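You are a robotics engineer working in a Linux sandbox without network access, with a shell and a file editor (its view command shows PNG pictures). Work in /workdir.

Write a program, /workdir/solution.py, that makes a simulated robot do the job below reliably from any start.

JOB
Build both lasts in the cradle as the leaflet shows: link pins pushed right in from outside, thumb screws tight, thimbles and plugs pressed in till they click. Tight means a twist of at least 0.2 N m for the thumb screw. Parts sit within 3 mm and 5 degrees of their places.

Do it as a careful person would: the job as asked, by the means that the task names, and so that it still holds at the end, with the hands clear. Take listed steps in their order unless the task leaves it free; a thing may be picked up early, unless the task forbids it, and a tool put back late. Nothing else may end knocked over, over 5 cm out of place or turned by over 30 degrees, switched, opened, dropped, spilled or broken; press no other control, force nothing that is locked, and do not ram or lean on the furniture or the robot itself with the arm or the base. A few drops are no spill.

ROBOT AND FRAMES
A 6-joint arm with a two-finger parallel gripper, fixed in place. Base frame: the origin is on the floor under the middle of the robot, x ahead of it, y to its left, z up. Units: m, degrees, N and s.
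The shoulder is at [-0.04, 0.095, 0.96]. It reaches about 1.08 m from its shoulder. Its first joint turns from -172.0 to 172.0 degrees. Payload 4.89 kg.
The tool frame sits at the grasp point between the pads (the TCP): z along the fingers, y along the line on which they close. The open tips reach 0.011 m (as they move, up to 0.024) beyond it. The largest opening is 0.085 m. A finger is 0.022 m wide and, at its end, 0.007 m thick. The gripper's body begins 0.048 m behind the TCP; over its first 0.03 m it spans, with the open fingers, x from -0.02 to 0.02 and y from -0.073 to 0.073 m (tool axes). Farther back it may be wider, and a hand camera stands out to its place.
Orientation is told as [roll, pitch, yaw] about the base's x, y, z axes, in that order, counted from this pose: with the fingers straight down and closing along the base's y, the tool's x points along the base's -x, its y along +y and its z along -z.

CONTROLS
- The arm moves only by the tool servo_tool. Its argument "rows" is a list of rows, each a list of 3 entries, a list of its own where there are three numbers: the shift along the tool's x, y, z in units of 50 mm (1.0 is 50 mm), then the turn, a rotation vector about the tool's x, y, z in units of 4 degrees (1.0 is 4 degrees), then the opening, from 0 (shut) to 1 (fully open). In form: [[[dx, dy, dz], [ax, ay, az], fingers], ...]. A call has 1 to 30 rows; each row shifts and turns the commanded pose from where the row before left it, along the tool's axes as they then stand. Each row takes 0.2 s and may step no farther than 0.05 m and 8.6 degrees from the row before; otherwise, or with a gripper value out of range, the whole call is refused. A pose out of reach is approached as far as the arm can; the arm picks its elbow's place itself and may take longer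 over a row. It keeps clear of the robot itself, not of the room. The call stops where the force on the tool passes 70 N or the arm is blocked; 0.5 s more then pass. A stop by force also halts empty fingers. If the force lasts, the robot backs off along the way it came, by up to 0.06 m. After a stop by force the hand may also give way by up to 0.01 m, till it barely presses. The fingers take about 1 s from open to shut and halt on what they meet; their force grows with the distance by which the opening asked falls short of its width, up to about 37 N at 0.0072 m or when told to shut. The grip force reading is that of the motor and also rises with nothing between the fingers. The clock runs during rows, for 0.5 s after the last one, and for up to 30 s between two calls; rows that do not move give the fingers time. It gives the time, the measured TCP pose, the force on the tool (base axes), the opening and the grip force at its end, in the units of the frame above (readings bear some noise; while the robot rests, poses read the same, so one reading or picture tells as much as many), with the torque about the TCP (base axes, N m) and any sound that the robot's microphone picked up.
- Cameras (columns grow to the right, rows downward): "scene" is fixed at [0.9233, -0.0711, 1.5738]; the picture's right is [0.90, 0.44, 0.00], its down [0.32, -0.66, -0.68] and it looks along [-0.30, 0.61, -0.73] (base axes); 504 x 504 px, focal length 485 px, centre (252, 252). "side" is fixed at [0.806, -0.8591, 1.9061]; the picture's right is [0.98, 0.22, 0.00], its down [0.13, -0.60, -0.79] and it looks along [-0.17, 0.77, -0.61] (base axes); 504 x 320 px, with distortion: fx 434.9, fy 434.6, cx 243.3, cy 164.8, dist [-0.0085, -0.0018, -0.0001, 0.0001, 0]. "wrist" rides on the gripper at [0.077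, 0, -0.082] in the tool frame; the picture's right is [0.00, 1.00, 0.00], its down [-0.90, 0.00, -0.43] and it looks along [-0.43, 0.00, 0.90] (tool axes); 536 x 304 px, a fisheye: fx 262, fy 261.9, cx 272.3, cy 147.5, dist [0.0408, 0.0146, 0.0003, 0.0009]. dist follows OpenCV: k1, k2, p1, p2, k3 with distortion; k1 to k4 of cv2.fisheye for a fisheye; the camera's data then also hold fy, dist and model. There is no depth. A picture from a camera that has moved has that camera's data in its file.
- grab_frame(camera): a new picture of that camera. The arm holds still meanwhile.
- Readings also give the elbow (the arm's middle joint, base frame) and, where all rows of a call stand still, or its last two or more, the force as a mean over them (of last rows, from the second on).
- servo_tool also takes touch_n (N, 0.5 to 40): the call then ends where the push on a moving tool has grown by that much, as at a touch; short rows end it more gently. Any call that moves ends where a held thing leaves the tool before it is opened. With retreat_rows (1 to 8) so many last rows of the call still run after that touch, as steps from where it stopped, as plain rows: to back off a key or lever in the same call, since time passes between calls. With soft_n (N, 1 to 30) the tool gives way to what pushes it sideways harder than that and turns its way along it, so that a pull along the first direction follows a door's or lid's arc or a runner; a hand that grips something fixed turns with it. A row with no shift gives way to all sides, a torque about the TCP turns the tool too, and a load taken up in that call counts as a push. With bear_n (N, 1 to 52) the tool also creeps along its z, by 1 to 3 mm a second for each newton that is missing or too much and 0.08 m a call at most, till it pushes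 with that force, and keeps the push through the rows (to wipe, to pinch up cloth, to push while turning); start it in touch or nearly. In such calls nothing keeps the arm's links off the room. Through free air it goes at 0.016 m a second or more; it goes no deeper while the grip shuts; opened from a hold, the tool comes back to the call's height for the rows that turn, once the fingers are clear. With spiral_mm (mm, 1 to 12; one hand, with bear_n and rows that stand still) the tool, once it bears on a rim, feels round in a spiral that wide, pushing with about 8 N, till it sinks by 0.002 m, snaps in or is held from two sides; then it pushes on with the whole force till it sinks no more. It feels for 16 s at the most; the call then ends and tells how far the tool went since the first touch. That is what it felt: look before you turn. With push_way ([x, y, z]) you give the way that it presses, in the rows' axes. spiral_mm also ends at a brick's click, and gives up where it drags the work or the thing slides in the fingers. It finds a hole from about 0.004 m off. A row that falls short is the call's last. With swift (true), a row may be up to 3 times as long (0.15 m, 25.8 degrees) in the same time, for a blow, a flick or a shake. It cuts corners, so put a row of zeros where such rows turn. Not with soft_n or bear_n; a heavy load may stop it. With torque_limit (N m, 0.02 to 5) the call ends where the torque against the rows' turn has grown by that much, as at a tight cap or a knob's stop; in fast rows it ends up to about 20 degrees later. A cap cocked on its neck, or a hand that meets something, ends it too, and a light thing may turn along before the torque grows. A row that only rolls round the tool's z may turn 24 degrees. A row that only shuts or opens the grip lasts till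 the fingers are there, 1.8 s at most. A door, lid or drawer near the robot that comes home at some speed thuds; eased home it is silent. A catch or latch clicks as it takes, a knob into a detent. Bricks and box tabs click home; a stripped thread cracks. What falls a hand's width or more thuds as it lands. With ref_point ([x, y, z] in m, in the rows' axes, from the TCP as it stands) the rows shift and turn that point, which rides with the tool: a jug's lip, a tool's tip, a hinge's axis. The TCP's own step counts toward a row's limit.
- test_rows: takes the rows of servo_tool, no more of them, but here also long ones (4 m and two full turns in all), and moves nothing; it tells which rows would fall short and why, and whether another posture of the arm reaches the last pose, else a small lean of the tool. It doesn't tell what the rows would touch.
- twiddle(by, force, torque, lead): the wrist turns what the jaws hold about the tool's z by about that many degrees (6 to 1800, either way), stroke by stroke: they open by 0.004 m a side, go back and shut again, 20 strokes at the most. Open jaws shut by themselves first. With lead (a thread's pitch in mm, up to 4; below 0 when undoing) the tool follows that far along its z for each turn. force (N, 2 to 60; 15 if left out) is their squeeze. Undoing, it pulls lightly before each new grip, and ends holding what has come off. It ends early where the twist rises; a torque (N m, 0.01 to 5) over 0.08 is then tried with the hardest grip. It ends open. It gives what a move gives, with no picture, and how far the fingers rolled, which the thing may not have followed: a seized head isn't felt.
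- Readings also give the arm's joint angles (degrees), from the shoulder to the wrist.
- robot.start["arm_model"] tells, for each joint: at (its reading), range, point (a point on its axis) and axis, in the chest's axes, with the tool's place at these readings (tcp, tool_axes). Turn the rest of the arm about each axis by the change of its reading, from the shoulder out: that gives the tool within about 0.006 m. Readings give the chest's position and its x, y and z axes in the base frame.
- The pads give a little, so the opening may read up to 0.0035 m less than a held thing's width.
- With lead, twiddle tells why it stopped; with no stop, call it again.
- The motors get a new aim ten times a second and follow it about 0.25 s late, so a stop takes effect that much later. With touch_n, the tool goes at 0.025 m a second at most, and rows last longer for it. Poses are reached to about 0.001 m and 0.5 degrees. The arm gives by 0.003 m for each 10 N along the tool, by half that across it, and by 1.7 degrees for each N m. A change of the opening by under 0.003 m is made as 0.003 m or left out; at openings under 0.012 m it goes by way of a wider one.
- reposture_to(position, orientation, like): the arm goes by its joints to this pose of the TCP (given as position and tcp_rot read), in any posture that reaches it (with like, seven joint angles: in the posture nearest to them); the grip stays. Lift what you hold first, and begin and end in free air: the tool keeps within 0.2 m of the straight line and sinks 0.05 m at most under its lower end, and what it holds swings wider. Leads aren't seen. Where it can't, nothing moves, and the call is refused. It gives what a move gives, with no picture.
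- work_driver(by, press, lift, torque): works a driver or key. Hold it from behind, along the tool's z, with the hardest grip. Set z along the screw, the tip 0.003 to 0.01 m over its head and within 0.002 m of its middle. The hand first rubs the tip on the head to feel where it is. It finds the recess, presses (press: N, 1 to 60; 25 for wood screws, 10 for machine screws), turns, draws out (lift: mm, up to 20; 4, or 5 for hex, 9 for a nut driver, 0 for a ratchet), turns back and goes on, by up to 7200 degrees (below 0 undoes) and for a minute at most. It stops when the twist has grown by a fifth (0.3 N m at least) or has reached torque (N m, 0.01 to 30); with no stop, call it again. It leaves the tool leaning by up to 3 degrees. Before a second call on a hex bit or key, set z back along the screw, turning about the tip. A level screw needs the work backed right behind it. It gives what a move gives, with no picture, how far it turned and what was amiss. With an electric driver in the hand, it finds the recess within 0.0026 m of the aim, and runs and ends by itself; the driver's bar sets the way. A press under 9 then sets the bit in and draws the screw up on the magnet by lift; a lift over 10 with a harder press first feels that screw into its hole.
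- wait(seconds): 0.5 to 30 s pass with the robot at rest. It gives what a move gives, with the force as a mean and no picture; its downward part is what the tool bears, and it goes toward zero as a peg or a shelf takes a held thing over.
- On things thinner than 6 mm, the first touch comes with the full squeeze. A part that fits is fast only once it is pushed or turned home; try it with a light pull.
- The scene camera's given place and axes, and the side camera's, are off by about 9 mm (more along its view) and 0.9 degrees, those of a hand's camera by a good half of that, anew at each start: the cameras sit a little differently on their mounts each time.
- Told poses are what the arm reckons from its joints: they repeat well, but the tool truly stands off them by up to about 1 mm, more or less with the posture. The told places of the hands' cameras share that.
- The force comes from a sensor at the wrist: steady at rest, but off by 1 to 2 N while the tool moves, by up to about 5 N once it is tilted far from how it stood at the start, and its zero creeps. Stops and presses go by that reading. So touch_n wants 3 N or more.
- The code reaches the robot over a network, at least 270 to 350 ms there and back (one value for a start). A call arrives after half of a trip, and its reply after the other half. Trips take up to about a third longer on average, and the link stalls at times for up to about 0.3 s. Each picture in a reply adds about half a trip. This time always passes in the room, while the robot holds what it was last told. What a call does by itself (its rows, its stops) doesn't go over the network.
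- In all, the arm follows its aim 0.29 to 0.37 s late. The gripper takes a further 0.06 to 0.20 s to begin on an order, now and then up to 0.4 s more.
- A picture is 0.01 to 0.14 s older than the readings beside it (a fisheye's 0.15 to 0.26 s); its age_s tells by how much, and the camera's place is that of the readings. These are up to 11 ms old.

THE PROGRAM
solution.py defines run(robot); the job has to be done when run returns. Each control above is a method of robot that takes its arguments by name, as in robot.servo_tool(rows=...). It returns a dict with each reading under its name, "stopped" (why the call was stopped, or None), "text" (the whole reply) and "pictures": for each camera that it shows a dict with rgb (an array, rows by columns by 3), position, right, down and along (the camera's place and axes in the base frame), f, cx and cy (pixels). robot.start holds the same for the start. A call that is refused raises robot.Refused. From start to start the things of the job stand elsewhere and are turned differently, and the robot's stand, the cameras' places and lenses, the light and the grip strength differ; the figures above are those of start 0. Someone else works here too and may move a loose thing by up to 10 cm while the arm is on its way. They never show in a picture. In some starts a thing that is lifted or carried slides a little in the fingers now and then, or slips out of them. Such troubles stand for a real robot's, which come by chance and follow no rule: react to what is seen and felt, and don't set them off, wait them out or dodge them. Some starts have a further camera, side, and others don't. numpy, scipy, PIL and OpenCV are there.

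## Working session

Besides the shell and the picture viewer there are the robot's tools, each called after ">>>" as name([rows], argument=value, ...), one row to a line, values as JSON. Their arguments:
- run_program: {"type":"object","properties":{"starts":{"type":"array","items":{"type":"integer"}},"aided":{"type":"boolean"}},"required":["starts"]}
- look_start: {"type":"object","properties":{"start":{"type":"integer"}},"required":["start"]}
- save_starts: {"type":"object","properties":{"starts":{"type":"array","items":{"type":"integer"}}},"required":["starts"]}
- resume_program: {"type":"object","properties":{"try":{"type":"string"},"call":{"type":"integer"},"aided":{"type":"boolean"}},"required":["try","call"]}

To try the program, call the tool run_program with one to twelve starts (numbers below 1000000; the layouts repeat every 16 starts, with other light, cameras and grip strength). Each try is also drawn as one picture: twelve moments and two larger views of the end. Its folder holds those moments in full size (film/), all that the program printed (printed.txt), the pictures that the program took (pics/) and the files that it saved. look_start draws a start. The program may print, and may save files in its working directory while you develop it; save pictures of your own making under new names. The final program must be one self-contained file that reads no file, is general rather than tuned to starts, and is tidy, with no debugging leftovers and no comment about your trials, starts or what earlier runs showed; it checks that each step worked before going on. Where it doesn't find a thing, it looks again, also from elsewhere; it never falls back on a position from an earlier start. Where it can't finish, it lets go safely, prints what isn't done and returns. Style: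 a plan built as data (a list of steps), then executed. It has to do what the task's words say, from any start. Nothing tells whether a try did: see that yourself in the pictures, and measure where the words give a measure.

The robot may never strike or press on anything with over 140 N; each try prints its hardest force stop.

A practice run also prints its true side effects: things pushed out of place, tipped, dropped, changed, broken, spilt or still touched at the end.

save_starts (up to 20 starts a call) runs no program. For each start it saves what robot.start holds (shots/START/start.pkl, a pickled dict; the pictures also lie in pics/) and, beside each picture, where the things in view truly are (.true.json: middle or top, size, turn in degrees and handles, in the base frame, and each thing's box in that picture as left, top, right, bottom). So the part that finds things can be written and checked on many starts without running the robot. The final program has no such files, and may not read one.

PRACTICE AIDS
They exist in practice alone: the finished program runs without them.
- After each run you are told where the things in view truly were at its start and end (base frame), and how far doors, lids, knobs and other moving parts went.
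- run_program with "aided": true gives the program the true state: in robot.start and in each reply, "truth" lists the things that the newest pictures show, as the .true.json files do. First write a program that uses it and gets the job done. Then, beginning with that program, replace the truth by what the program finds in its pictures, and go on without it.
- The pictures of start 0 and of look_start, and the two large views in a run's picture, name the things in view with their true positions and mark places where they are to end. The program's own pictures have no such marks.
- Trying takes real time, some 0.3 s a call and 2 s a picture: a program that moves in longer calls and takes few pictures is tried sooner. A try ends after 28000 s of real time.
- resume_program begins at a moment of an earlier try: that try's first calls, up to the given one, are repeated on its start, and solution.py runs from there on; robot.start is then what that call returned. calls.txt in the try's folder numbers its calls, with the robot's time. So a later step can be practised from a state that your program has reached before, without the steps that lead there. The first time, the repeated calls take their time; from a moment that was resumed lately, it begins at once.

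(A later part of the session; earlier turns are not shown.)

```bash
cd /workdir && cat src/c_vision.py
```

```text
# ---------------------------------------------------------------- pictures

class View:
    """A picture with its camera. mount is the camera's true frame in its told one."""

    def __init__(self, picture, white=(1, 1, 1), mount=np.eye(4), tool=None):
        axes = np.array([picture["right"], picture["down"], picture["along"]], float).T
        self.told = frame(picture["position"])
        self.told[:3, :3] = Rotation.from_matrix(axes).as_matrix()
        self.T, self.tool = self.told @ mount, tool
        self.focal = np.array([picture["f"], picture.get("fy", picture["f"])])
        self.centre = np.array([picture["cx"], picture["cy"]])
        self.fisheye = picture.get("model") == "fisheye"
        self.dist = np.r_[picture.get("dist", []), np.zeros(5)]
        self.rgb = (picture["rgb"] / np.asarray(white, float)).astype(np.float32)
        self.hidden, self.blockers = np.zeros(self.rgb.shape[:2], np.uint8), []

    def pixels(self, Q):
        """Where points given in the camera's frame show."""
        r = np.hypot(Q[..., 0], Q[..., 1]) + 1e-12
        t, k = np.arctan2(r, Q[..., 2]), self.dist
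        t = t if self.fisheye else np.tan(np.minimum(t, 1.2))
        s = t * t
        bent = t * (1 + s * (k[0] + s * (k[1] + (s * (k[2] + s * k[3]) if self.fisheye else 0))))
        return Q[..., :2] * (bent / r)[..., None] * self.focal + self.centre

    def project(self, points):
        return self.pixels(apply(inv(self.T), points))

    def shows(self, uv, margin=4):
        size = np.array(self.hidden.shape[::-1])
        at = np.clip(np.round(uv), 0, size - 1).astype(int)
        return ((uv >= margin) & (uv < size - margin)).all(-1) & (self.hidden[at[..., 1], at[..., 0]] == 0)

    def sample(self, uv):
        flat = np.atleast_3d(uv.T).T.astype(np.float32)
        found = cv2.remap(self.rgb, flat, None, cv2.INTER_CUBIC, borderMode=cv2.BORDER_REPLICATE)
        return found.reshape(uv.shape[:-1] + (3,))

    def without(self, bodies):
        """The view, less what the convex hulls of these sets of points cover."""
        twin = copy.copy(self)
        twin.hidden = self.hidden.copy()
        for points in bodies:
            cv2.fillConvexPoly(twin.hidden, cv2.convexHull(np.round(self.project(points)).astype(np.int32)), 1)
        return twin

    def behind(self, things):
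        """The view, less what these things stand in front of."""
        twin = copy.copy(self)
        twin.blockers = [(thing.shape, inv(thing.T) @ self.T) for thing in things]
        return twin

    def sees(self, Q):
        """Whether the way to points given in the camera's frame is free."""
        free = np.ones(len(Q), bool)
        for shape, camera in self.blockers:
            free &= shape.hit(camera[:3, 3], Q @ camera[:3, :3].T) > 0.995
        return free

    def faces(self, point):
        """Whether a point shows."""
        return self.shows(self.project([point]))[0] and self.sees(apply(inv(self.T), [point]))[0]

    def silhouette(self, shape, T):
        rings = np.round(16 * self.project(apply(T, shape.corners))).astype(np.int32).reshape(-1, shape.ring, 2)
        mask = np.zeros_like(self.hidden)
        for k in range(len(rings) - 1):
            cv2.fillConvexPoly(mask, cv2.convexHull(rings[k:k + 2].reshape(-1, 2)), 1, shift=4)
        return mask

    def close_up(self, point, cell, half):
        """The part of the view round a point, as a plain camera that is aimed at it would show it."""
        twin, way = copy.copy(self), point - self.T[:3, 3]
        right = unit(np.cross(self.T[:3, 1], way))
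        twin.T = frame(self.T[:3, 3])
        twin.T[:3, :3] = np.array([right, np.cross(unit(way), right), unit(way)]).T
        twin.fisheye, twin.dist, twin.focal, twin.centre = False, np.zeros(5), norm(way) / cell, half
        gx, gy = np.meshgrid(*[np.arange(-half, half + 1) * cell] * 2)
        uv = self.project(apply(twin.T, np.dstack([gx, gy, np.full(gx.shape, norm(way))])))
        twin.rgb, twin.hidden = self.sample(uv), np.uint8(~self.shows(uv, 1))
        return twin

    def unmasked(self):
        twin = copy.copy(self)
        twin.hidden = np.zeros_like(self.hidden)
        return twin


def has_colour(rgb, colour):
    weights, least = colour
    return rgb @ np.float32(weights) > least * (rgb.max(-1) + 10)


SLOPE = np.float32([[1, 2, 2, 1.5, 0, -1.5, -2, -2, -1]])


@dataclass
class Edges:
    """Points of a shape and the edges found for them in one view."""
    points: np.ndarray
    found: np.ndarray
    across: np.ndarray
    sought: int


def find_edges(view, seen, curve, colour, reach):
    """Looks across a curve of a shape, up to reach pixels, for where its colour ends."""
    points, along, out = curve
    uv, ahead, aside = (view.pixels(apply(seen, points + 0.1 * MM * way)) for way in (0, along, out))
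    along = unit(ahead - uv)
    across = along[:, ::-1] * (1, -1)
    across *= np.sign(((aside - uv) * across).sum(1))[:, None]
    shown = view.shows(uv) & view.shows(uv + 3 * across) & view.shows(uv - 3 * across) & view.sees(apply(seen, points))
    points, uv, along, across = points[shown], uv[shown], along[shown], across[shown]
    if not len(points):
        return Edges(points, uv, across, 0)
    steps = np.arange(-reach - 3, reach + 3.1, 0.5)
    line = uv[:, None] + steps[:, None] * across[:, None]
    rgb = sum(view.sample(line + k * along[:, None]) for k in (-1, 0, 1)) / 3
    if colour is STEEL:
        drop = np.linalg.norm(cv2.filter2D(np.log(np.abs(rgb) + 12), -1, SLOPE), axis=-1)
        fits = drop[:, 6:-6] > 0.5
    else:
        value = rgb @ np.float32(colour[0])
        drop, inner, outer = cv2.filter2D(value, -1, SLOPE), value[:, :-12], value[:, 12:]
        fits = inner > 0.65 * outer if colour[1] is None else has_colour(rgb[:, :-12], colour) & (outer < 0.4 * inner)
    merit = np.where(fits, drop[:, 6:-6], 0) * np.exp(-0.5 * (steps[6:-6] / reach) ** 2)
    rows, i = np.arange(len(uv)), merit.argmax(1) + 6
    good = merit[rows, i - 6] > 0
    for _ in range(3):
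        i = np.clip(i + (drop[rows, i + 1] > drop[rows, i]) - (drop[rows, i - 1] > drop[rows, i]), 2, len(steps) - 3)
    a, b, c = drop[rows, i - 1], drop[rows, i], drop[rows, i + 1]
    good &= (b >= a) & (b >= c)
    at = steps[i] + 0.25 * (a - c) / np.minimum(a - 2 * b + c, -1e-6)
    return Edges(points[good], (uv + at[:, None] * across)[good], across[good], len(uv))


@dataclass
class Fit:
    values: np.ndarray
    support: float
    error: float
    count: int
    doubt: np.ndarray
    T: np.ndarray = None
    merit: float = 0.0


def fit(sights, spread, reach):
    """Finds the values at which shapes lie best on the edges in the pictures.

    sights(values) lists (view, shape, the shape's frame in the camera's); the values are
    expected within spread of zero, and the edges within reach pixels.
    """
    spread = np.asarray(spread, float)
    values, free = np.zeros(len(spread)), np.flatnonzero(spread)
    reaches = [reach]
    while reaches[-1] > 2:
        reaches.append(max(2, int(reaches[-1] * 0.65)))
    for reach in reaches + [2]:
        edges = []
        for k, (view, shape, seen) in enumerate(sights(values)):
            eye = inv(seen)[:3, 3]
            edges.append((k, 0.1, find_edges(view, seen, shape.outline(eye), shape.colour, reach)))
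            edges.append((k, 0.28, find_edges(view, seen, shape.rims(eye), HOLE, min(reach, 4))))

        def misses(v):
            now = sights(v)
            return np.concatenate([((now[k][0].pixels(apply(now[k][2], e.points)) - e.found) * e.across).sum(1) - shrink
                                   for k, shrink, e in edges])

        miss = misses(values)
        slopes = np.stack([(misses(values + 0.01 * step) - miss) / 0.01 for step in np.eye(len(values))[free]], 1)
        change, prior = np.zeros(len(free)), np.diag(spread[free] ** -2.0)
        for _ in range(6):
            weights = 0.5 / (1 + ((miss + slopes @ change) / (0.25 * reach)) ** 2)
            normal = (slopes.T * weights) @ slopes + prior
            change = -np.linalg.solve(normal, (slopes.T * weights) @ miss + prior @ values[free])
        values[free] += change
    miss = np.abs(miss + slopes @ change)
    doubt = np.zeros(len(spread))
    doubt[free] = np.sqrt(np.diag(np.linalg.inv(normal)))
    sought = sum(e.sought for _, _, e in edges)
    return Fit(values, (miss < 1.2).sum() / max(sought, 1), float(np.minimum(miss, 1.5).mean()) if len(miss) else 9.0,
               int((miss < 1.2).sum()), doubt)


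ON_BENCH = (30, 30, 0, 0, 0, 20)


def locate(shape, T, views, spread=ON_BENCH, reach=10, axes=None):
    """Refines the frame T of a shape; spread tells how far it may shift and turn about its middle, in its own or other axes."""
    about = T.copy() if axes is None else axes.copy()
    about[:3, 3] = apply(T, shape.middle)
    back, cameras = inv(about) @ T, [inv(view.T) for view in views]

    def sights(v):
        now = about @ nudge(v) @ back
        return [(view, shape, camera @ now) for view, camera in zip(views, cameras)]

    result = fit(sights, spread, reach)
    result.T = about @ nudge(result.values) @ back
    return result


class Chart:
    """A grid over the bench, seen from above."""
    CELL = 0.005

    def __init__(self, T, half_x, half_y):
        self.T = T
        self.x, self.y = np.meshgrid(np.arange(-half_x, half_x, self.CELL), np.arange(-half_y, half_y, self.CELL))

    def points(self, z):
        return apply(self.T, np.dstack([self.x, self.y, z + np.zeros(self.x.shape)]))

    def cells(self, points):
        """The rows and columns over which points lie."""
        at = np.round((apply(inv(self.T), points)[..., 1::-1] - (self.y[0, 0], self.x[0, 0])) / self.CELL).astype(int)
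        return tuple(np.moveaxis(np.clip(at, 0, np.array(self.x.shape) - 1), -1, 0))

    def look(self, view, z):
        """The colours that a view shows at height z, and where it shows any."""
        uv = view.project(self.points(z))
        return view.sample(uv), view.shows(uv, 1)

    def stencil(self, outline, yaw, size):
        mask = np.zeros((size, size), np.uint8)
        corners = apply(frame(yaw=yaw), outline)[:, :2] / self.CELL + size // 2
        cv2.fillConvexPoly(mask, cv2.convexHull(np.round(corners * 16).astype(np.int32)), 1, shift=4)
        return mask

    def search(self, layers, yaws, count, apart, rim_weight):
        """The best places for outlines on maps, as (score, frame); layers lists (map, outline)."""
        size = 2 * int(max(np.abs(outline).max() for _, outline in layers) * 1.45 / self.CELL) + 9
        scores = []
        for yaw in yaws:
            total, area = 0, 0
            for chart, outline in layers:
                inside = self.stencil(outline, yaw, size)
                rim = cv2.dilate(inside, np.ones((7, 7))) - cv2.dilate(inside, np.ones((3, 3)))
                total += cv2.filter2D(np.float32(chart), -1, np.float32(inside - rim * rim_weight * inside.sum() / rim.sum()),
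                                      borderType=cv2.BORDER_CONSTANT)
                area += inside.sum()
            scores.append(total / area)
        scores, found = np.array(scores), []
        for _ in range(count):
            k, j, i = np.unravel_index(scores.argmax(), scores.shape)
            found.append((scores[k, j, i], self.T @ frame((self.x[j, i], self.y[j, i], 0), yaws[k])))
            near = np.hypot(self.x - self.x[j, i], self.y - self.y[j, i]) < apart
            scores[np.abs(wrap(yaws - yaws[k])) < 50] -= 9 * near
        return found


def cradle_candidates(view):
    """Places within reach where a view shows a dark plate of the cradle's size on a light bench."""
    chart = Chart(frame((0, 0, BENCH_Z + CRADLE_Z * MM)), 1.15, 1.15)
    rgb, shown = chart.look(view, 0)
    grey, level = rgb.mean(-1), np.percentile(view.rgb.mean(-1), 75)
    plain = rgb.max(-1) - rgb.min(-1) < 0.16 * level
    dark = plain & (grey < 0.58 * level) & (grey > 0.15 * level)
    light = grey > 0.72 * level
    radius = np.hypot(chart.x, chart.y)
    marks = shown * (radius > 0.3) * (radius < 1.12) * (1.0 * dark - 1.0 * light)
    found = chart.search([(marks, SHAPES["cradle"].corners)], np.arange(-90.0, 90, 5), 3, 0.15, 1.0)
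    toes_away = [(score, T if T[:3, 0] @ T[:3, 3] > 0 else T @ frame(yaw=180)) for score, T in found]
    return [(score, T) for score, T in toes_away if score > 0.7]


def bench_white(view, cradle):
    """The tint of the bench in a strip round the cradle."""
    chart = Chart(cradle, 0.19, 0.17)
    rgb, shown = chart.look(view, -CRADLE_Z * MM)
    rgb = rgb[shown & ((abs(chart.x) > 0.165) | (abs(chart.y) > 0.145))]
    tint = np.median(rgb[rgb.min(1) > np.median(rgb.min(1))], 0)
    return tint / tint.mean()


def calibrate(views, cradle):
    """Fits the hand camera's mount and the cradle's frame together to views of the cradle and the open fingers."""
    tool = np.mean([inv(view.told) @ view.tool for view in views], 0)
    bare = [view.unmasked() for view in views]

    def sights(v):
        back, plate = inv(nudge(v[:6])), cradle @ nudge(v[6:])
        return ([(view, SHAPES["cradle"], back @ inv(view.told) @ plate) for view in views]
                + [(view, shape, back @ tool @ T) for view in bare for shape, T in OPEN_PADS])

    result = fit(sights, (8, 8, 10, 1.5, 1.5, 1.5, 20, 20, 1.5, 0.3, 0.3, 5), 16)
    result.T = cradle @ nudge(result.values[6:] * (1, 1, 1, 0, 0, 1))
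    return result


def coloured_share(shape, T, views):
    """How much of a shape at T the views show in its colour."""
    points = apply(T, shape.middle + 0.85 * (shape.skin[::5] - shape.middle))
    hits = []
    for view in views:
        uv = view.project(points)
        hits += list(has_colour(view.sample(uv), shape.colour)[view.shows(uv)])
    return np.mean(hits) if hits else 0.0


def overlap(shape, T, other, U):
    """The share of a shape's surface that lies over another's ground plan."""
    plan = cv2.convexHull(np.float32(apply(U, other.corners)[:, :2] / MM))
    points = apply(T, shape.skin[::9])[:, :2] / MM
    return np.mean([cv2.pointPolygonTest(plan, tuple(p), False) > 0 for p in points])


def search(kind, views, chart, count):
    """The likeliest places of a shape that stands on the bench, as fits, the best first."""
    shape = SHAPES[kind]
    top, layers = shape.corners[:, 2].max(), []
    for z in top * np.array([0.9] if kind == "tray" else [0.15, 0.45, 0.75]):
        looks = [chart.look(view, z) for view in views]
        seen = sum(shown for _, shown in looks)
        coloured = sum(shown & has_colour(rgb, shape.colour) for rgb, shown in looks)
        layers.append(((coloured / (seen + 0.1)) ** 3, shape.skin[shape.skin[:, 2] > z] - shape.middle * (1, 1, 0)))
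    yaws = np.arange(0.0, 90 if kind == "tray" else 360, 7.5)
    fits = []
    for score, T in chart.search(layers, yaws, count, 0.04, 0.4):
        if score > 0.15:
            result = locate(shape, T @ frame(-shape.middle * (1, 1, 0)), views, reach=7)
            result.merit = coloured_share(shape, result.T, views)
            fits.append(result)
    return sorted(fits, key=lambda f: -f.support * f.merit)


# ---------------------------------------------------------------- things that have fallen

def contours(image, faint):
    """For each pixel, how clear an edge it lies on, as a vector at twice the edge's angle."""
    image = cv2.GaussianBlur(image, (0, 0), 0.7)
    gx, gy = (np.atleast_3d(cv2.Sobel(image, -1, *order, scale=0.125)) for order in ((1, 0), (0, 1)))
    xx, yy, xy = (gx * gx).sum(-1), (gy * gy).sum(-1), (gx * gy).sum(-1)
    return np.dstack([xx - yy, 2 * xy]) / (xx + yy + faint ** 2)[..., None]


def unexplained(view, colour, things):
    """What the known things do not account for in a view: two maps of edges, and one of a colour."""
    edges, tint = contours(np.log(np.abs(view.rgb) + 12), 0.06), np.zeros(view.hidden.shape)
    if colour is STEEL:
        edges[has_colour(cv2.blur(view.rgb, (2, 2)), GREEN)] = 0
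    else:
        tint += 2 * has_colour(view.rgb, colour) - 1
    for thing in things:
        mask = view.silhouette(thing.shape, thing.T)
        wide, core = (grow(mask, np.ones((3, 3))) > 0 for grow in (cv2.dilate, cv2.erode))
        alike = (thing.kind in WOODEN) == (colour is GREEN) and thing.kind not in FLAT
        edges[wide if alike else wide & ~core] *= 0.3
        if thing.kind not in FLAT:
            tint[wide & (alike | (tint < 0))] = 0
    return np.float32(np.dstack([edges, tint]) * (cv2.dilate(view.hidden, np.ones((5, 5))) == 0)[..., None])


def oddness(points, views, colour, things):
    """How much of what the known things do not account for the views show at a grid of points."""
    total, seen = 0, 0
    for view in views:
        signs, uv = unexplained(view, colour, things), view.project(points)
        odd = signs[..., 0] ** 2 + signs[..., 1] ** 2 if colour is STEEL else np.maximum(signs[..., 2], 0)
        weight = view.shows(uv) / np.linalg.norm(points - view.T[:3, 3], axis=-1) ** 2
        total, seen = total + weight * cv2.remap(cv2.blur(odd, (3, 3)), np.float32(uv), None, cv2.INTER_LINEAR), seen + weight
    return total / (seen + 1)


def attitudes(kind):
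    """Turns of a shape, evenly spread, that differ in its looks."""
    if kind in ROUND:
        axis, count, rolls = ROUND[kind], 450, [0]
    elif kind in WOODEN:
        axis, count, rolls = Z, 110, range(0, 360, 20)
    else:
        axis, count, rolls = Y, 240, range(0, 180, 12)
    return [frame(yaw=137.508 * k, pitch=math.degrees(math.acos(1 - (2 * k + 1) / count))) @ frame(yaw=roll) @ spin(90 * np.cross(axis, Z))
            for k in range(count // 2 if axis is Y else count) for roll in rolls]


def guesses(kind, point, views, things, turns):
    """For each turn of a shape its likeliest frame near a point, as (score, frame)."""
    shape = SHAPES[kind]
    cell, half = max(shape.radius / 20, 0.9 * MM), 22
    slack = int(max(0.8 * shape.radius, 0.022) / cell)
    shifts = np.mgrid[(slice(-slack, slack + 1),) * 3].reshape(3, -1).T * cell
    shifts = shifts[np.linalg.norm(shifts, axis=1) < slack * cell]
    sights = []
    for view in views:
        wide = view.close_up(point, cell, half + slack + 3)
        column, row = np.round(wide.project(point + shifts) - half).astype(int).T
        sights.append((view.close_up(point, cell, half), unexplained(wide, shape.colour, things), row * (2 * slack + 7) + column))
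    found = []
    for turn in turns:
        T, scores = frame(point) @ turn @ frame(-shape.middle), 0
        for small, signs, at in sights:
            mask = np.float32(small.silhouette(shape, T))
            rim = contours(mask, 0.2)
            pattern = np.dstack([rim / np.hypot(*rim.T).sum(), mask / mask.sum()])
            scores = scores + cv2.matchTemplate(signs, pattern, cv2.TM_CCORR).ravel()[at] / len(sights)
        scores[shifts[:, 2] + apply(T, shape.corners)[:, 2].min() < BENCH_Z - 3 * cell] = -1
        found.append((scores.max(), shifted(T, shifts[scores.argmax()])))
    return found


def settled(shape, T, levels):
    """T, laid on the side of the shape that is down and on one of some levels; None if it is not nearly so."""
    sides = ConvexHull(shape.corners - shape.middle).equations
    down, middle = sides[:, :3] @ T[:3, :3].T, apply(T, shape.middle)
    k = (-sides[:, 3] + (angle(down, -Z) > 12)).argmin()
    rise = min(np.asarray(levels) - sides[k, 3] - middle[2], key=abs)
    if angle(down[k], -Z) > 12 or abs(rise) > 6 * MM:
        return None
    return frame(middle + rise * Z) @ spin(angle(down[k], -Z) * unit(np.cross(Z, down[k]))) @ frame(-middle) @ T


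def fit_lying(kind, frames, views, levels):
    """The fits that start from some frames, the best first. A shape that nearly lies on a level is laid on it."""
    shape, reach = SHAPES[kind], 10 if kind in WOODEN else 4
    if kind == "link plate":
        frames = frames + [T @ mm(z=-44, roll=180) for T in frames]
    free = [locate(shape, T, views, (5, 5, 5, 10, 10, 10), reach) for T in frames]
    rests = [settled(shape, result.T, levels) for result in free]
    flat = [locate(shape, T, views, (5, 5, 0, 0, 0, 10), reach, np.eye(4)) for T in rests if T is not None]
    free = [result for result, T in zip(free, rests)
            if T is None or np.abs(apply(T, shape.corners) - apply(result.T, shape.corners))[:, 2].max() > 4.5 * MM]
    for result in free + flat:
        result.merit = result.count * result.support ** 2 * (1.25 if any(result is other for other in flat) else 1)
    return sorted(free + flat, key=lambda result: -result.merit)
```

```bash
cd /workdir && cat src/d_hand.py src/e_bench.py
```

```text
# ---------------------------------------------------------------- the hand

FULL_OPENING, SHOULDER, WRIST_RADIUS = 0.085, np.array([0.06, 0, 0.96]), 0.068
CAMERA_AT, CAMERA_WAY = np.array([0.077, 0, -0.0812]), unit(np.array([-0.43, 0, 0.90]))


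def wrist_axes(T):
    """For a frame of the tool: the wrist's middle, and the ways into it from the two joints before it."""
    wrist = T[:3, 3] - 0.242 * T[:3, 2]
    x, y = wrist[:2] - SHOULDER[:2]
    swing = math.atan2(y, x) - math.asin(min(1, 0.1333 / math.hypot(x, y)))
    sideways = np.array([-math.sin(swing), math.cos(swing), 0])
    return wrist, unit(np.cross(T[:3, 2], sideways)), sideways


def wrist_joints(T):
    wrist, link, sideways = wrist_axes(T)
    return np.array([wrist, wrist - 0.0997 * link, wrist - 0.0997 * link - 0.1333 * sideways])


def span(T):
    """How far the arm has to stretch."""
    return norm(wrist_joints(T)[2] - SHOULDER)


def last_joint(T):
    link = wrist_axes(T)[1]
    return math.degrees(math.atan2(link @ T[:3, 1], -link @ T[:3, 0]))


def in_reach(T):
    return T[2, 2] < -0.45 and 0.25 < span(T) < 0.808 and abs(last_joint(T)) < 171


def pulled_in(T):
    """T, drawn towards the robot as far as the arm needs."""
    while span(T) > 0.803:
        T = shifted(T, -0.005 * unit(T[:3, 3] * (1, 1, 0)))
    return T


def between(A, B, step, turn=8.0):
    """Frames from A to B along a straight line, turning the way that the last joint allows."""
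    roll_a, roll_b = last_joint(A), last_joint(B)
    A, B = A @ frame(yaw=-roll_a), B @ frame(yaw=-roll_b)
    whole = offset(A, B)
    count = max(1, math.ceil(norm(whole[:3]) * MM / step), math.ceil(norm(whole[3:] + Z * (roll_b - roll_a)) / turn))
    return [A @ nudge(whole * s) @ frame(yaw=roll_a + s * (roll_b - roll_a)) for s in np.arange(1, count + 1) / count]


def tip_reach(opening):
    """How far the finger tips stand beyond the tool's frame."""
    return np.interp(opening / MM, (0, 20, 40, 55, 70, 81, 85), (24.2, 24.3, 23, 20.3, 16.8, 13, 11)) * MM


def box(x, y, z):
    """The corners of a box, from its three ranges in mm."""
    return np.array([(a, b, c) for a in x for b in y for c in z]) * MM


def finger_boxes(opening):
    """The ranges in mm that the pads and their links take up in the tool's frame."""
    half, tip = opening / 2 / MM, tip_reach(opening) / MM
    one = [((-11, 11), (half, half + 8), (tip - 38, tip)),
           ((-14, 14), (half + 2, half + 22), (tip - 50, tip - 30)),
           ((-19, 19), (half - 1, half + 31), (-70, tip - 44))]
    return np.array(one + [(x, (-y[1], -y[0]), z) for x, y, z in one])


BODY = np.array([((-20, 20), (-30, 30), (-70, -48)), ((-42, 42), (-45, 45), (-200, -64)), ((40, 106), (-22, 22), (-130, -72))])


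@functools.cache
def hand_boxes(*openings):
    """The ranges in mm that the hand takes up with its fingers at some openings in mm, and their corners."""
    boxes = np.vstack([BODY] + [finger_boxes(opening * MM) for opening in openings])
    return boxes, np.array([box(*ranges) for ranges in boxes])


def within(points, boxes, margin):
    """Whether a point comes within a margin of one of the boxes, all in mm."""
    low, high = boxes[..., 0] - margin, boxes[..., 1] + margin
    points = points[((points > low.min(0)) & (points < high.max(0))).all(1), None]
    return ((points > low) & (points < high)).all(2).any()


class Hand:
    """Moves the tool between frames and keeps the latest readings."""

    def __init__(self, robot):
        self.robot, self.clicks, self.slipped = robot, 0, False
        self.note(robot.start)
        self.aim, self.asked = self.pose, min(self.opening, FULL_OPENING)
        self.white, self.mount = np.ones(3), np.eye(4)

    def note(self, reply):
        roll, pitch, yaw = reply["tcp_rot"]
        self.pose = frame(reply["position"], yaw, pitch, roll) @ FINGERS_DOWN
        self.force, self.moment = np.array(reply["force"]), np.array(reply["moment"])
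        self.opening, self.stopped = reply["opening"], reply["stopped"]
        self.clicks += bool(re.search(r"heard:.*(snap|click)", reply["text"]))
        self.slipped |= "left the tool" in (self.stopped or "")

    def _near(self, T):
        miss = offset(self.pose, T)
        return norm(miss[:3]) < 2 and norm(miss[3:]) < 1.5

    def _send(self, path, **feel):
        steps = [offset(a, b) for a, b in zip(path, path[1:])]
        rows = [[(v[:3] / 50).tolist(), (v[3:] / 4).tolist(), self.asked / FULL_OPENING] for v in steps]
        self.note(self.robot.servo_tool(rows=rows, **feel))

    def go(self, *goals, opening=None, step=0.045, rest=2, **feel):
        """Moves through the goals; feel holds the options of servo_tool. Tells whether it went all the way."""
        if opening is not None:
            self.asked = opening
        path = [self.aim]
        for goal in goals:
            path += between(path[-1], goal, step)
        end = path[-1]
        path += [end] * rest
        for first in range(0, len(path) - 1, 30):
            self._send(path[first:first + 31], **feel)
            if self.stopped:
                break
        if not (self.stopped or feel or self._near(end)):
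            self._send([end] * 5)
        self.aim = self.pose
        if self.stopped or norm(offset(self.pose, end)[:3]) > 4:
            return False
        # The motors' aim persists between calls, and the tool rests within half a millimetre of it.
        self.aim = self.pose @ nudge(np.clip(offset(self.pose, end), -0.35, 0.35))
        self.aim[:3, 3] = np.clip(end[:3, 3], self.pose[:3, 3] - 0.55 * MM, self.pose[:3, 3] + 0.55 * MM)
        return True

    def shift(self, by, **options):
        return self.go(shifted(self.aim, by), **options)

    def grip(self, opening):
        self.go(opening=opening, rest=1)
        self.slipped = False

    def twiddle(self, by, torque):
        """Turns a screw, and tells how far the fingers rolled."""
        reply = self.robot.twiddle(by=by, force=15, torque=torque, lead=math.copysign(THREAD_PITCH, by))
        self.note(reply)
        self.aim, self.asked = self.pose, min(self.opening, FULL_OPENING)
        return abs(reply["fingers rolled"])

    def look(self):
        """A picture of the hand camera, with the fingers left out."""
        picture = self.robot.grab_frame(camera="wrist")["pictures"]["wrist"]
        view = View({**picture, "position": apply(self.pose, CAMERA_AT)}, self.white, self.mount, self.pose)
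        return view.without(apply(self.pose, box(*ranges)) for ranges in finger_boxes(self.opening) + (-1.5, 1.5))


# ---------------------------------------------------------------- getting about

CLEAR_HEIGHT = 0.13      # over the bench, for the empty hand
CARRY_HEIGHT = 0.014     # over whatever lies below, for a load: it can't fall far
GROUND_GAP = 0.0008      # the least between the hand and the bench
CLEAR_OF_LEAFLET = 0.07  # in the cradle's x: the empty hand travels on the robot's side of this


def vantage(target, distance, yaw, pitch=10):
    """A frame of the tool in reach from which the camera looks at target."""
    for lean in np.arange(pitch, -31, -5):
        T = frame(yaw=yaw, pitch=lean) @ FINGERS_DOWN
        T[:3, 3] = target - T[:3, :3] @ (CAMERA_AT + distance * CAMERA_WAY)
        if in_reach(T):
            break
    return pulled_in(T)


def surroundings(x, y, leaflet_x):
    """The height over the bench that the leaflet and the neighbouring work may take up."""
    return np.maximum(np.clip((x - leaflet_x) / 0.55, 0, 0.4) * (abs(y) < 0.33), 0.16 * (abs(y) > 0.53))


class Obstacles:
    """Some things as they stand, for telling where the hand and its load have room."""

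    def __init__(self, top, things, misses):
        self.top, self.chart, self.misses = top, Chart(top, 0.38, 0.6), misses
        points = np.vstack([apply(thing.T, thing.shape.skin) for thing in things])
        self.points = points[points[:, 2] > top[2, 3] + 3 * MM]
        self.heights = np.zeros(self.chart.x.shape)
        np.maximum.at(self.heights, self.chart.cells(self.points), self.points[:, 2] - top[2, 3])
        self.relief = np.maximum(cv2.dilate(self.heights, np.ones((5, 5))), surroundings(self.chart.x, self.chart.y, 0.15))

    def headroom(self, points):
        """How far the lowest of each set of points is over what lies below it or close beside it."""
        return (points[..., 2] - self.top[2, 3] - self.relief[self.chart.cells(points)]).min(-1)

    def admit(self, T, *openings):
        """Whether the arm reaches T and touches nothing there, with the fingers at these openings in mm."""
        if not in_reach(T) or any(norm(offset(miss, T)) < 12 for miss in self.misses):
            return False
        boxes, corners = hand_boxes(*openings)
        corners, joints = apply(inv(self.top) @ T, corners), wrist_joints(T)
        x, y, z = np.vstack([corners[1], corners[2], apply(inv(self.top), joints) + WRIST_RADIUS * unit(X - Z)]).T
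        if corners[..., 2].min() < GROUND_GAP or (z < surroundings(x, y, 0.18) + 0.006).any():
            return False
        if any(np.linalg.norm(self.points - joint, axis=1).min() < WRIST_RADIUS for joint in joints if joint[2] < BENCH_Z + 0.22):
            return False
        return not within(apply(inv(T), self.points) / MM + 1.2 * Z, boxes, 2.0)


class Bench:
    """Knows where the things are, and takes the hand about among them."""

    def __init__(self, hand):
        self.hand, self.things, self.cradle = hand, [], None
        self.held, self.in_hand = None, None
        self.misses = []  # frames of the tool at which it has just failed to grip something

    @property
    def top(self):
        return self.cradle @ mm(z=-CRADLE_Z)

    @property
    def load(self):
        """The frame of the held thing."""
        return self.hand.pose @ self.in_hand

    def loose(self, kind):
        return [thing for thing in self.things if thing.kind == kind and not thing.built]

    def others(self, *but):
        return [thing for thing in self.things if thing not in but]

    def obstacles(self, *but):
        return Obstacles(self.top, self.others(*but), self.misses)

    def move(self, *goals, **options):
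        if not self.hand.go(*goals, **options):
            raise Trouble(f"the arm did not get to where it was sent ({self.hand.stopped})")

    def raised(self, T):
        """T, lifted till the empty hand passes over the things on the bench."""
        level = max([BENCH_Z + CLEAR_HEIGHT] + [thing.corners[:, 2].max() + 0.02 for thing in self.things])
        lowest = min(apply(T, box((-11, 11), (-50, 50), (24,)))[:, 2].min(), wrist_joints(T)[:, 2].min() - WRIST_RADIUS)
        return pulled_in(shifted(T, Z * max(0, level - lowest)))

    def travel(self, goal, opening=None):
        """Takes the empty hand up, across clear of the leaflet, and down to goal."""
        start, end = self.raised(self.hand.aim), self.raised(goal)
        way = [start, end, end, goal]
        if self.cradle is not None and norm(offset(start, end)) > 50:
            way[1:1] = [shifted(T, -self.cradle[:3, 0] * max(0, apply(inv(self.cradle), T[:3, 3])[0] - CLEAR_OF_LEAFLET))
                        for T in (start, end)]
        self.move(start, *way, opening=opening)

    def look_from(self, T):
        self.travel(T, FULL_OPENING)
        return self.hand.look()

    def carry(self, T):
        """Takes the held thing to T by the lowest of some arcs, keeping close over the things below."""
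        start, goal, room = self.hand.aim, T @ inv(self.in_hand), self.obstacles(self.held)
        hull = [np.mgrid[tuple(slice(low, high, 1j * math.ceil(1.5 + (high - low) / 22)) for low, high in ranges)]
                for ranges in np.vstack([finger_boxes(self.hand.opening), BODY])]
        hull = np.vstack([grid.reshape(3, -1).T * MM for grid in hull] + [apply(self.in_hand, self.held.shape.skin[::2])])
        path = [start] + between(start, goal, 0.016, 6)
        ball = WRIST_RADIUS * np.array([-Z, X - Z, -X - Z, Y - Z, -Y - Z])
        points = np.array([np.vstack([apply(U, hull), *(wrist_joints(U)[:, None] + ball)]) for U in path])
        lowest = np.array([apply(U @ self.in_hand, self.held.shape.corners)[:, 2].min() for U in path]) - self.top[2, 3]
        length, bulge = norm(goal[:2, 3] - start[:2, 3]), np.sin(np.linspace(0, np.pi, len(path)))
        arcs = []
        for a, b in itertools.product(np.linspace(-0.45, 0.45, 7), repeat=2):
            shifts = np.outer(bulge, length * np.array([a, b, 0]))
            lifts = np.pad(CARRY_HEIGHT - room.headroom(points + shifts[:, None]), 1, "edge")
            shifts[:, 2] = np.max([lifts[:-2], lifts[1:-1], lifts[2:]], 0)
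            arc = [shifted(U, by) for U, by in zip(path, shifts)]
            brink = max(0, -0.14 - apply(inv(self.top), [U[:3, 3] for U in arc])[:, 0].min())
            cost = np.mean(lowest + shifts[:, 2]) + 0.05 * math.hypot(a, b) + brink + any(span(U) > 0.806 for U in arc)
            arcs.append((cost, arc))
        arc = [pulled_in(U) for U in min(arcs, key=lambda pair: pair[0])[1]]
        self.move(arc[0], *arc, arc[-1], goal, step=0.022)


# ---------------------------------------------------------------- finding things

class Finder(Bench):
    """Finds the things on the bench."""

    def __init__(self, hand):
        super().__init__(hand)
        self.usual_edges, self.lost_at, self.lost_in = None, None, []

    def find_cradle(self):
        """Finds the cradle and, by it, how the hand camera sits on its mount."""
        hand, fixed = self.hand, self.hand.robot.start["pictures"]
        places = [T for name in ("scene", "side") if name in fixed for _, T in cradle_candidates(View(fixed[name]))]
        places += [frame(yaw=swing) @ frame((0.7, 0, BENCH_Z)) for swing in (45, 15, 75, -15, -45, -75)]
        for place in places:
            first = self.look_from(vantage(place[:3, 3], 0.40, heading(place), 15))
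            found = [T for score, T in cradle_candidates(first) if score > 1.3]
            if not found:
                continue
            hand.white = hand.white * bench_white(first, found[0])
            views = [self.look_from(vantage(found[0][:3, 3], distance, heading(found[0]) + turn, pitch))
                     for turn, pitch, distance in ((0, -20, 0.3), (-45, 0, 0.26), (-90, 10, 0.26),
                                                   (45, 0, 0.26), (90, 10, 0.26), (115, 0, 0.26))]
            result = calibrate(views, found[0])
            if result.support > 0.75:
                hand.mount, self.cradle = nudge(result.values[:6]), result.T
                self.things = [Thing("cradle", self.cradle)] + [Thing("peg", self.cradle @ mm(x, y)) for x, y in PEGS]
                return
        raise Trouble("the cradle was not found")

    def missing(self):
        return PARTS - Counter(thing.kind for thing in self.things)

    def find_parts(self, views):
        """Finds the wooden parts that stand upright on the bench."""
        self.things = [thing for thing in self.things if thing.built or thing.kind not in WOODEN]
        fits = [(result, kind) for kind in WOODEN if self.missing()[kind]
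                for result in search(kind, views, Chart(self.top, 0.38, 0.6), 12) if result.support > 0.6 and result.merit > 0.9]
        for result, kind in sorted(fits, key=lambda pair: -pair[0].support):
            if self.missing()[kind] and all(overlap(SHAPES[kind], result.T, thing.shape, thing.T) < (0.05 if thing.kind in FLAT else 0.25)
                                            for thing in self.things if thing.kind in WOODEN + FLAT):
                self.things.append(Thing(kind, result.T))

    def place_tray(self, tray, T):
        tray.T = T
        for thing in self.things:
            if thing.tray is tray:
                thing.T = T @ thing.in_tray

    def find_trays(self, views):
        """Finds both trays, each turned so that its plug and its screw are where they show."""
        def yellowness(T):
            spots = np.array([apply(T @ U, (0, 0, 0)) for kind, U in IN_TRAY if kind in ("plug", "thumb screw")])
            return np.mean([has_colour(view.sample(uv), YELLOW)[k] for view in views for uv in [view.project(spots)]
                            for k in np.flatnonzero(view.shows(uv))] or [0])

        found = []
        for result in search("tray", views, Chart(self.top, 0.38, 0.6), 6):
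            if result.support > 0.5 and all(norm(result.T[:3, 3] - turns[0][:3, 3]) > 0.1 for turns in found):
                found.append([result.T @ frame(yaw=turn) for turn in (0, 90, 180, 270)])
        for tray in self.loose("tray") if found else ():
            T = min(itertools.chain(*found), key=lambda T: norm(offset(tray.T, T)))
            if norm(offset(tray.T, T)) < 130:
                self.place_tray(tray, T)
        stocked = [T for turns in found for T in [max(turns, key=yellowness)] if yellowness(T) > 0.6]
        if not self.loose("tray") and len(stocked) >= 2:
            for tray in (Thing("tray", T) for T in stocked[:2]):
                self.things += [tray] + [Thing(kind, tray.T @ U, tray, U) for kind, U in IN_TRAY + TRAY_FITTINGS]

    def vacancies(self, kind):
        """The empty places in the trays for a kind of thing."""
        return [tray.T @ U for tray in self.loose("tray") for own, U in IN_TRAY
                if own == kind and not any(thing.tray is tray and thing.in_tray is U for thing in self.things)]

    def views_of(self, point):
        """Close views of a point from all sides that the arm gets to."""
        room, wide = self.obstacles(), FULL_OPENING / MM
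        stands = [self.raised(vantage(point, 0.22, heading(self.cradle) + yaw, pitch))
                  for yaw, pitch in ((-125, -5), (-65, -12), (0, -15), (0, 25), (65, -12), (125, -5))]
        return [self.look_from(T) for T in stands if room.admit(T, wide)]

    def examine(self, kind, point, things, hints=()):
        """The best fit for a thing that lies in any way near a point, or None; hints are frames that it may have."""
        def apart(T, U):
            return norm(apply(T, shape.middle) - apply(U, shape.middle))

        def possible(T):
            if any(apart(T, thing.T) < 5 * MM for thing in near if thing.kind == kind):
                return False
            return any(apart(T, hint) < 5 * MM for hint in hints) or not any(
                thing.shape.buries(apply(inv(thing.T) @ T, shape.skin[::3]), 3 * MM) for thing in near if thing.kind in WOODEN + FLAT)

        shape, near = SHAPES[kind], [thing for thing in things if norm(thing.middle - point) < thing.shape.radius + 0.1]
        hints = [*hints, *(T for T in self.vacancies(kind) if norm(apply(T, shape.middle) - point) < 0.04)]
        views, turns = [view.behind(near) for view in self.views_of(point)], attitudes(kind)
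        if len(views) < 2:
            return None
        found, likely = [], []
        for _ in range(2):
            facing = [view for view in views if view.faces(point)]
            found += guesses(kind, point, facing if len(facing) > 2 else views, things, turns)
            found.sort(key=lambda pair: -pair[0])
            point, turns = apply(found[0][1], shape.middle), [shifted(T, -T[:3, 3]) for _, T in found[:80]]
        for score, T in found:  # the best few, and then some that are more and more unlike them
            if score > (0.15 if shape.colour is STEEL else 0.35) and len(likely) < 8:
                likely += [T] * all(norm(offset(T, U)) > 5 * len(likely) for U in likely)
        levels = self.top[2, 3] + MM * np.array([0, CRADLE_Z, TRAY_Z, CRADLE_Z + SHELF_Z])
        return next((result for result in fit_lying(kind, likely + hints, views, levels)
                     if result.support > 0.5 and result.count > 50 and possible(result.T)), None)

    def odd_places(self, kind, views):
        """The places where something shows that may be a thing of this kind, the likeliest first."""
        shape, room = SHAPES[kind], self.obstacles()
        chart, points = room.chart, room.chart.points(room.heights + 0.35 * shape.radius)
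        odd = oddness(points, views, shape.colour, self.things)
        if shape.colour is STEEL:
            odd = np.maximum(odd - cv2.dilate(self.usual_edges, np.ones((3, 3))), 0)
        odd = cv2.GaussianBlur(odd * (abs(chart.x) < 0.26) * (abs(chart.y) < 0.53), (0, 0), 0.4 * shape.radius / chart.CELL)
        if self.lost_at is not None:
            odd /= 1 + (np.linalg.norm((points - self.lost_at)[..., :2], axis=-1) / 0.15) ** 2
        for _ in range(4):
            point = points[np.unravel_index(odd.argmax(), odd.shape)]
            yield point
            odd[np.linalg.norm((points - point)[..., :2], axis=-1) < max(shape.radius, 0.025)] = 0

    def find_stray(self, kind, views):
        """Finds a thing that has fallen: into the seat that it was over, or anywhere else."""
        def places():
            yield from [middle(T) for T in hints[:1]]
            yield from self.odd_places(kind, views)
            if best:
                yield middle(best.T)

        def middle(T):
            return apply(T, SHAPES[kind].middle)

        best, hints = None, [T for lost, T in self.lost_in if lost == kind]
        for point in places():
            result = self.examine(kind, point, self.things, [T for T in hints if norm(middle(T) - point) < 0.06])
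            if result:
                misses = sum(norm(T[:3, 3] - middle(result.T)) < 0.04 for T in self.misses)
                result.merit *= 0.5 ** misses
                best = max(result, best or result, key=lambda found: found.merit)
                if not misses and (result.support > 0.85 or result.support > 0.6 and result.count > 150):
                    break
        if best:
            self.things.append(Thing(kind, best.T))

    def survey(self):
        """Finds what is loose on the bench, looking from other sides while something is missing."""
        for turn in (25, 55, 80):
            views = [self.look_from(vantage(apply(self.cradle, (x, y, 0)), 0.38, heading(self.cradle) + yaw))
                     for x, y, yaw in ((0, 0.3, turn), (0, 0.3, -turn), (-0.06, 0, 0), (0, -0.3, turn), (0, -0.3, -turn))]
            self.find_trays(views)
            self.find_parts(views)
            if not self.loose("tray"):
                continue
            if self.usual_edges is None:
                room = self.obstacles()
                self.usual_edges = oddness(room.chart.points(room.heights + 0.01), views, STEEL, self.things)
            for kind in self.missing().elements():
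                self.find_stray(kind, views)
            if not self.missing():
                self.lost_at, self.lost_in = None, []
                return
        raise Trouble("not found: " + ", ".join(self.missing()))
```

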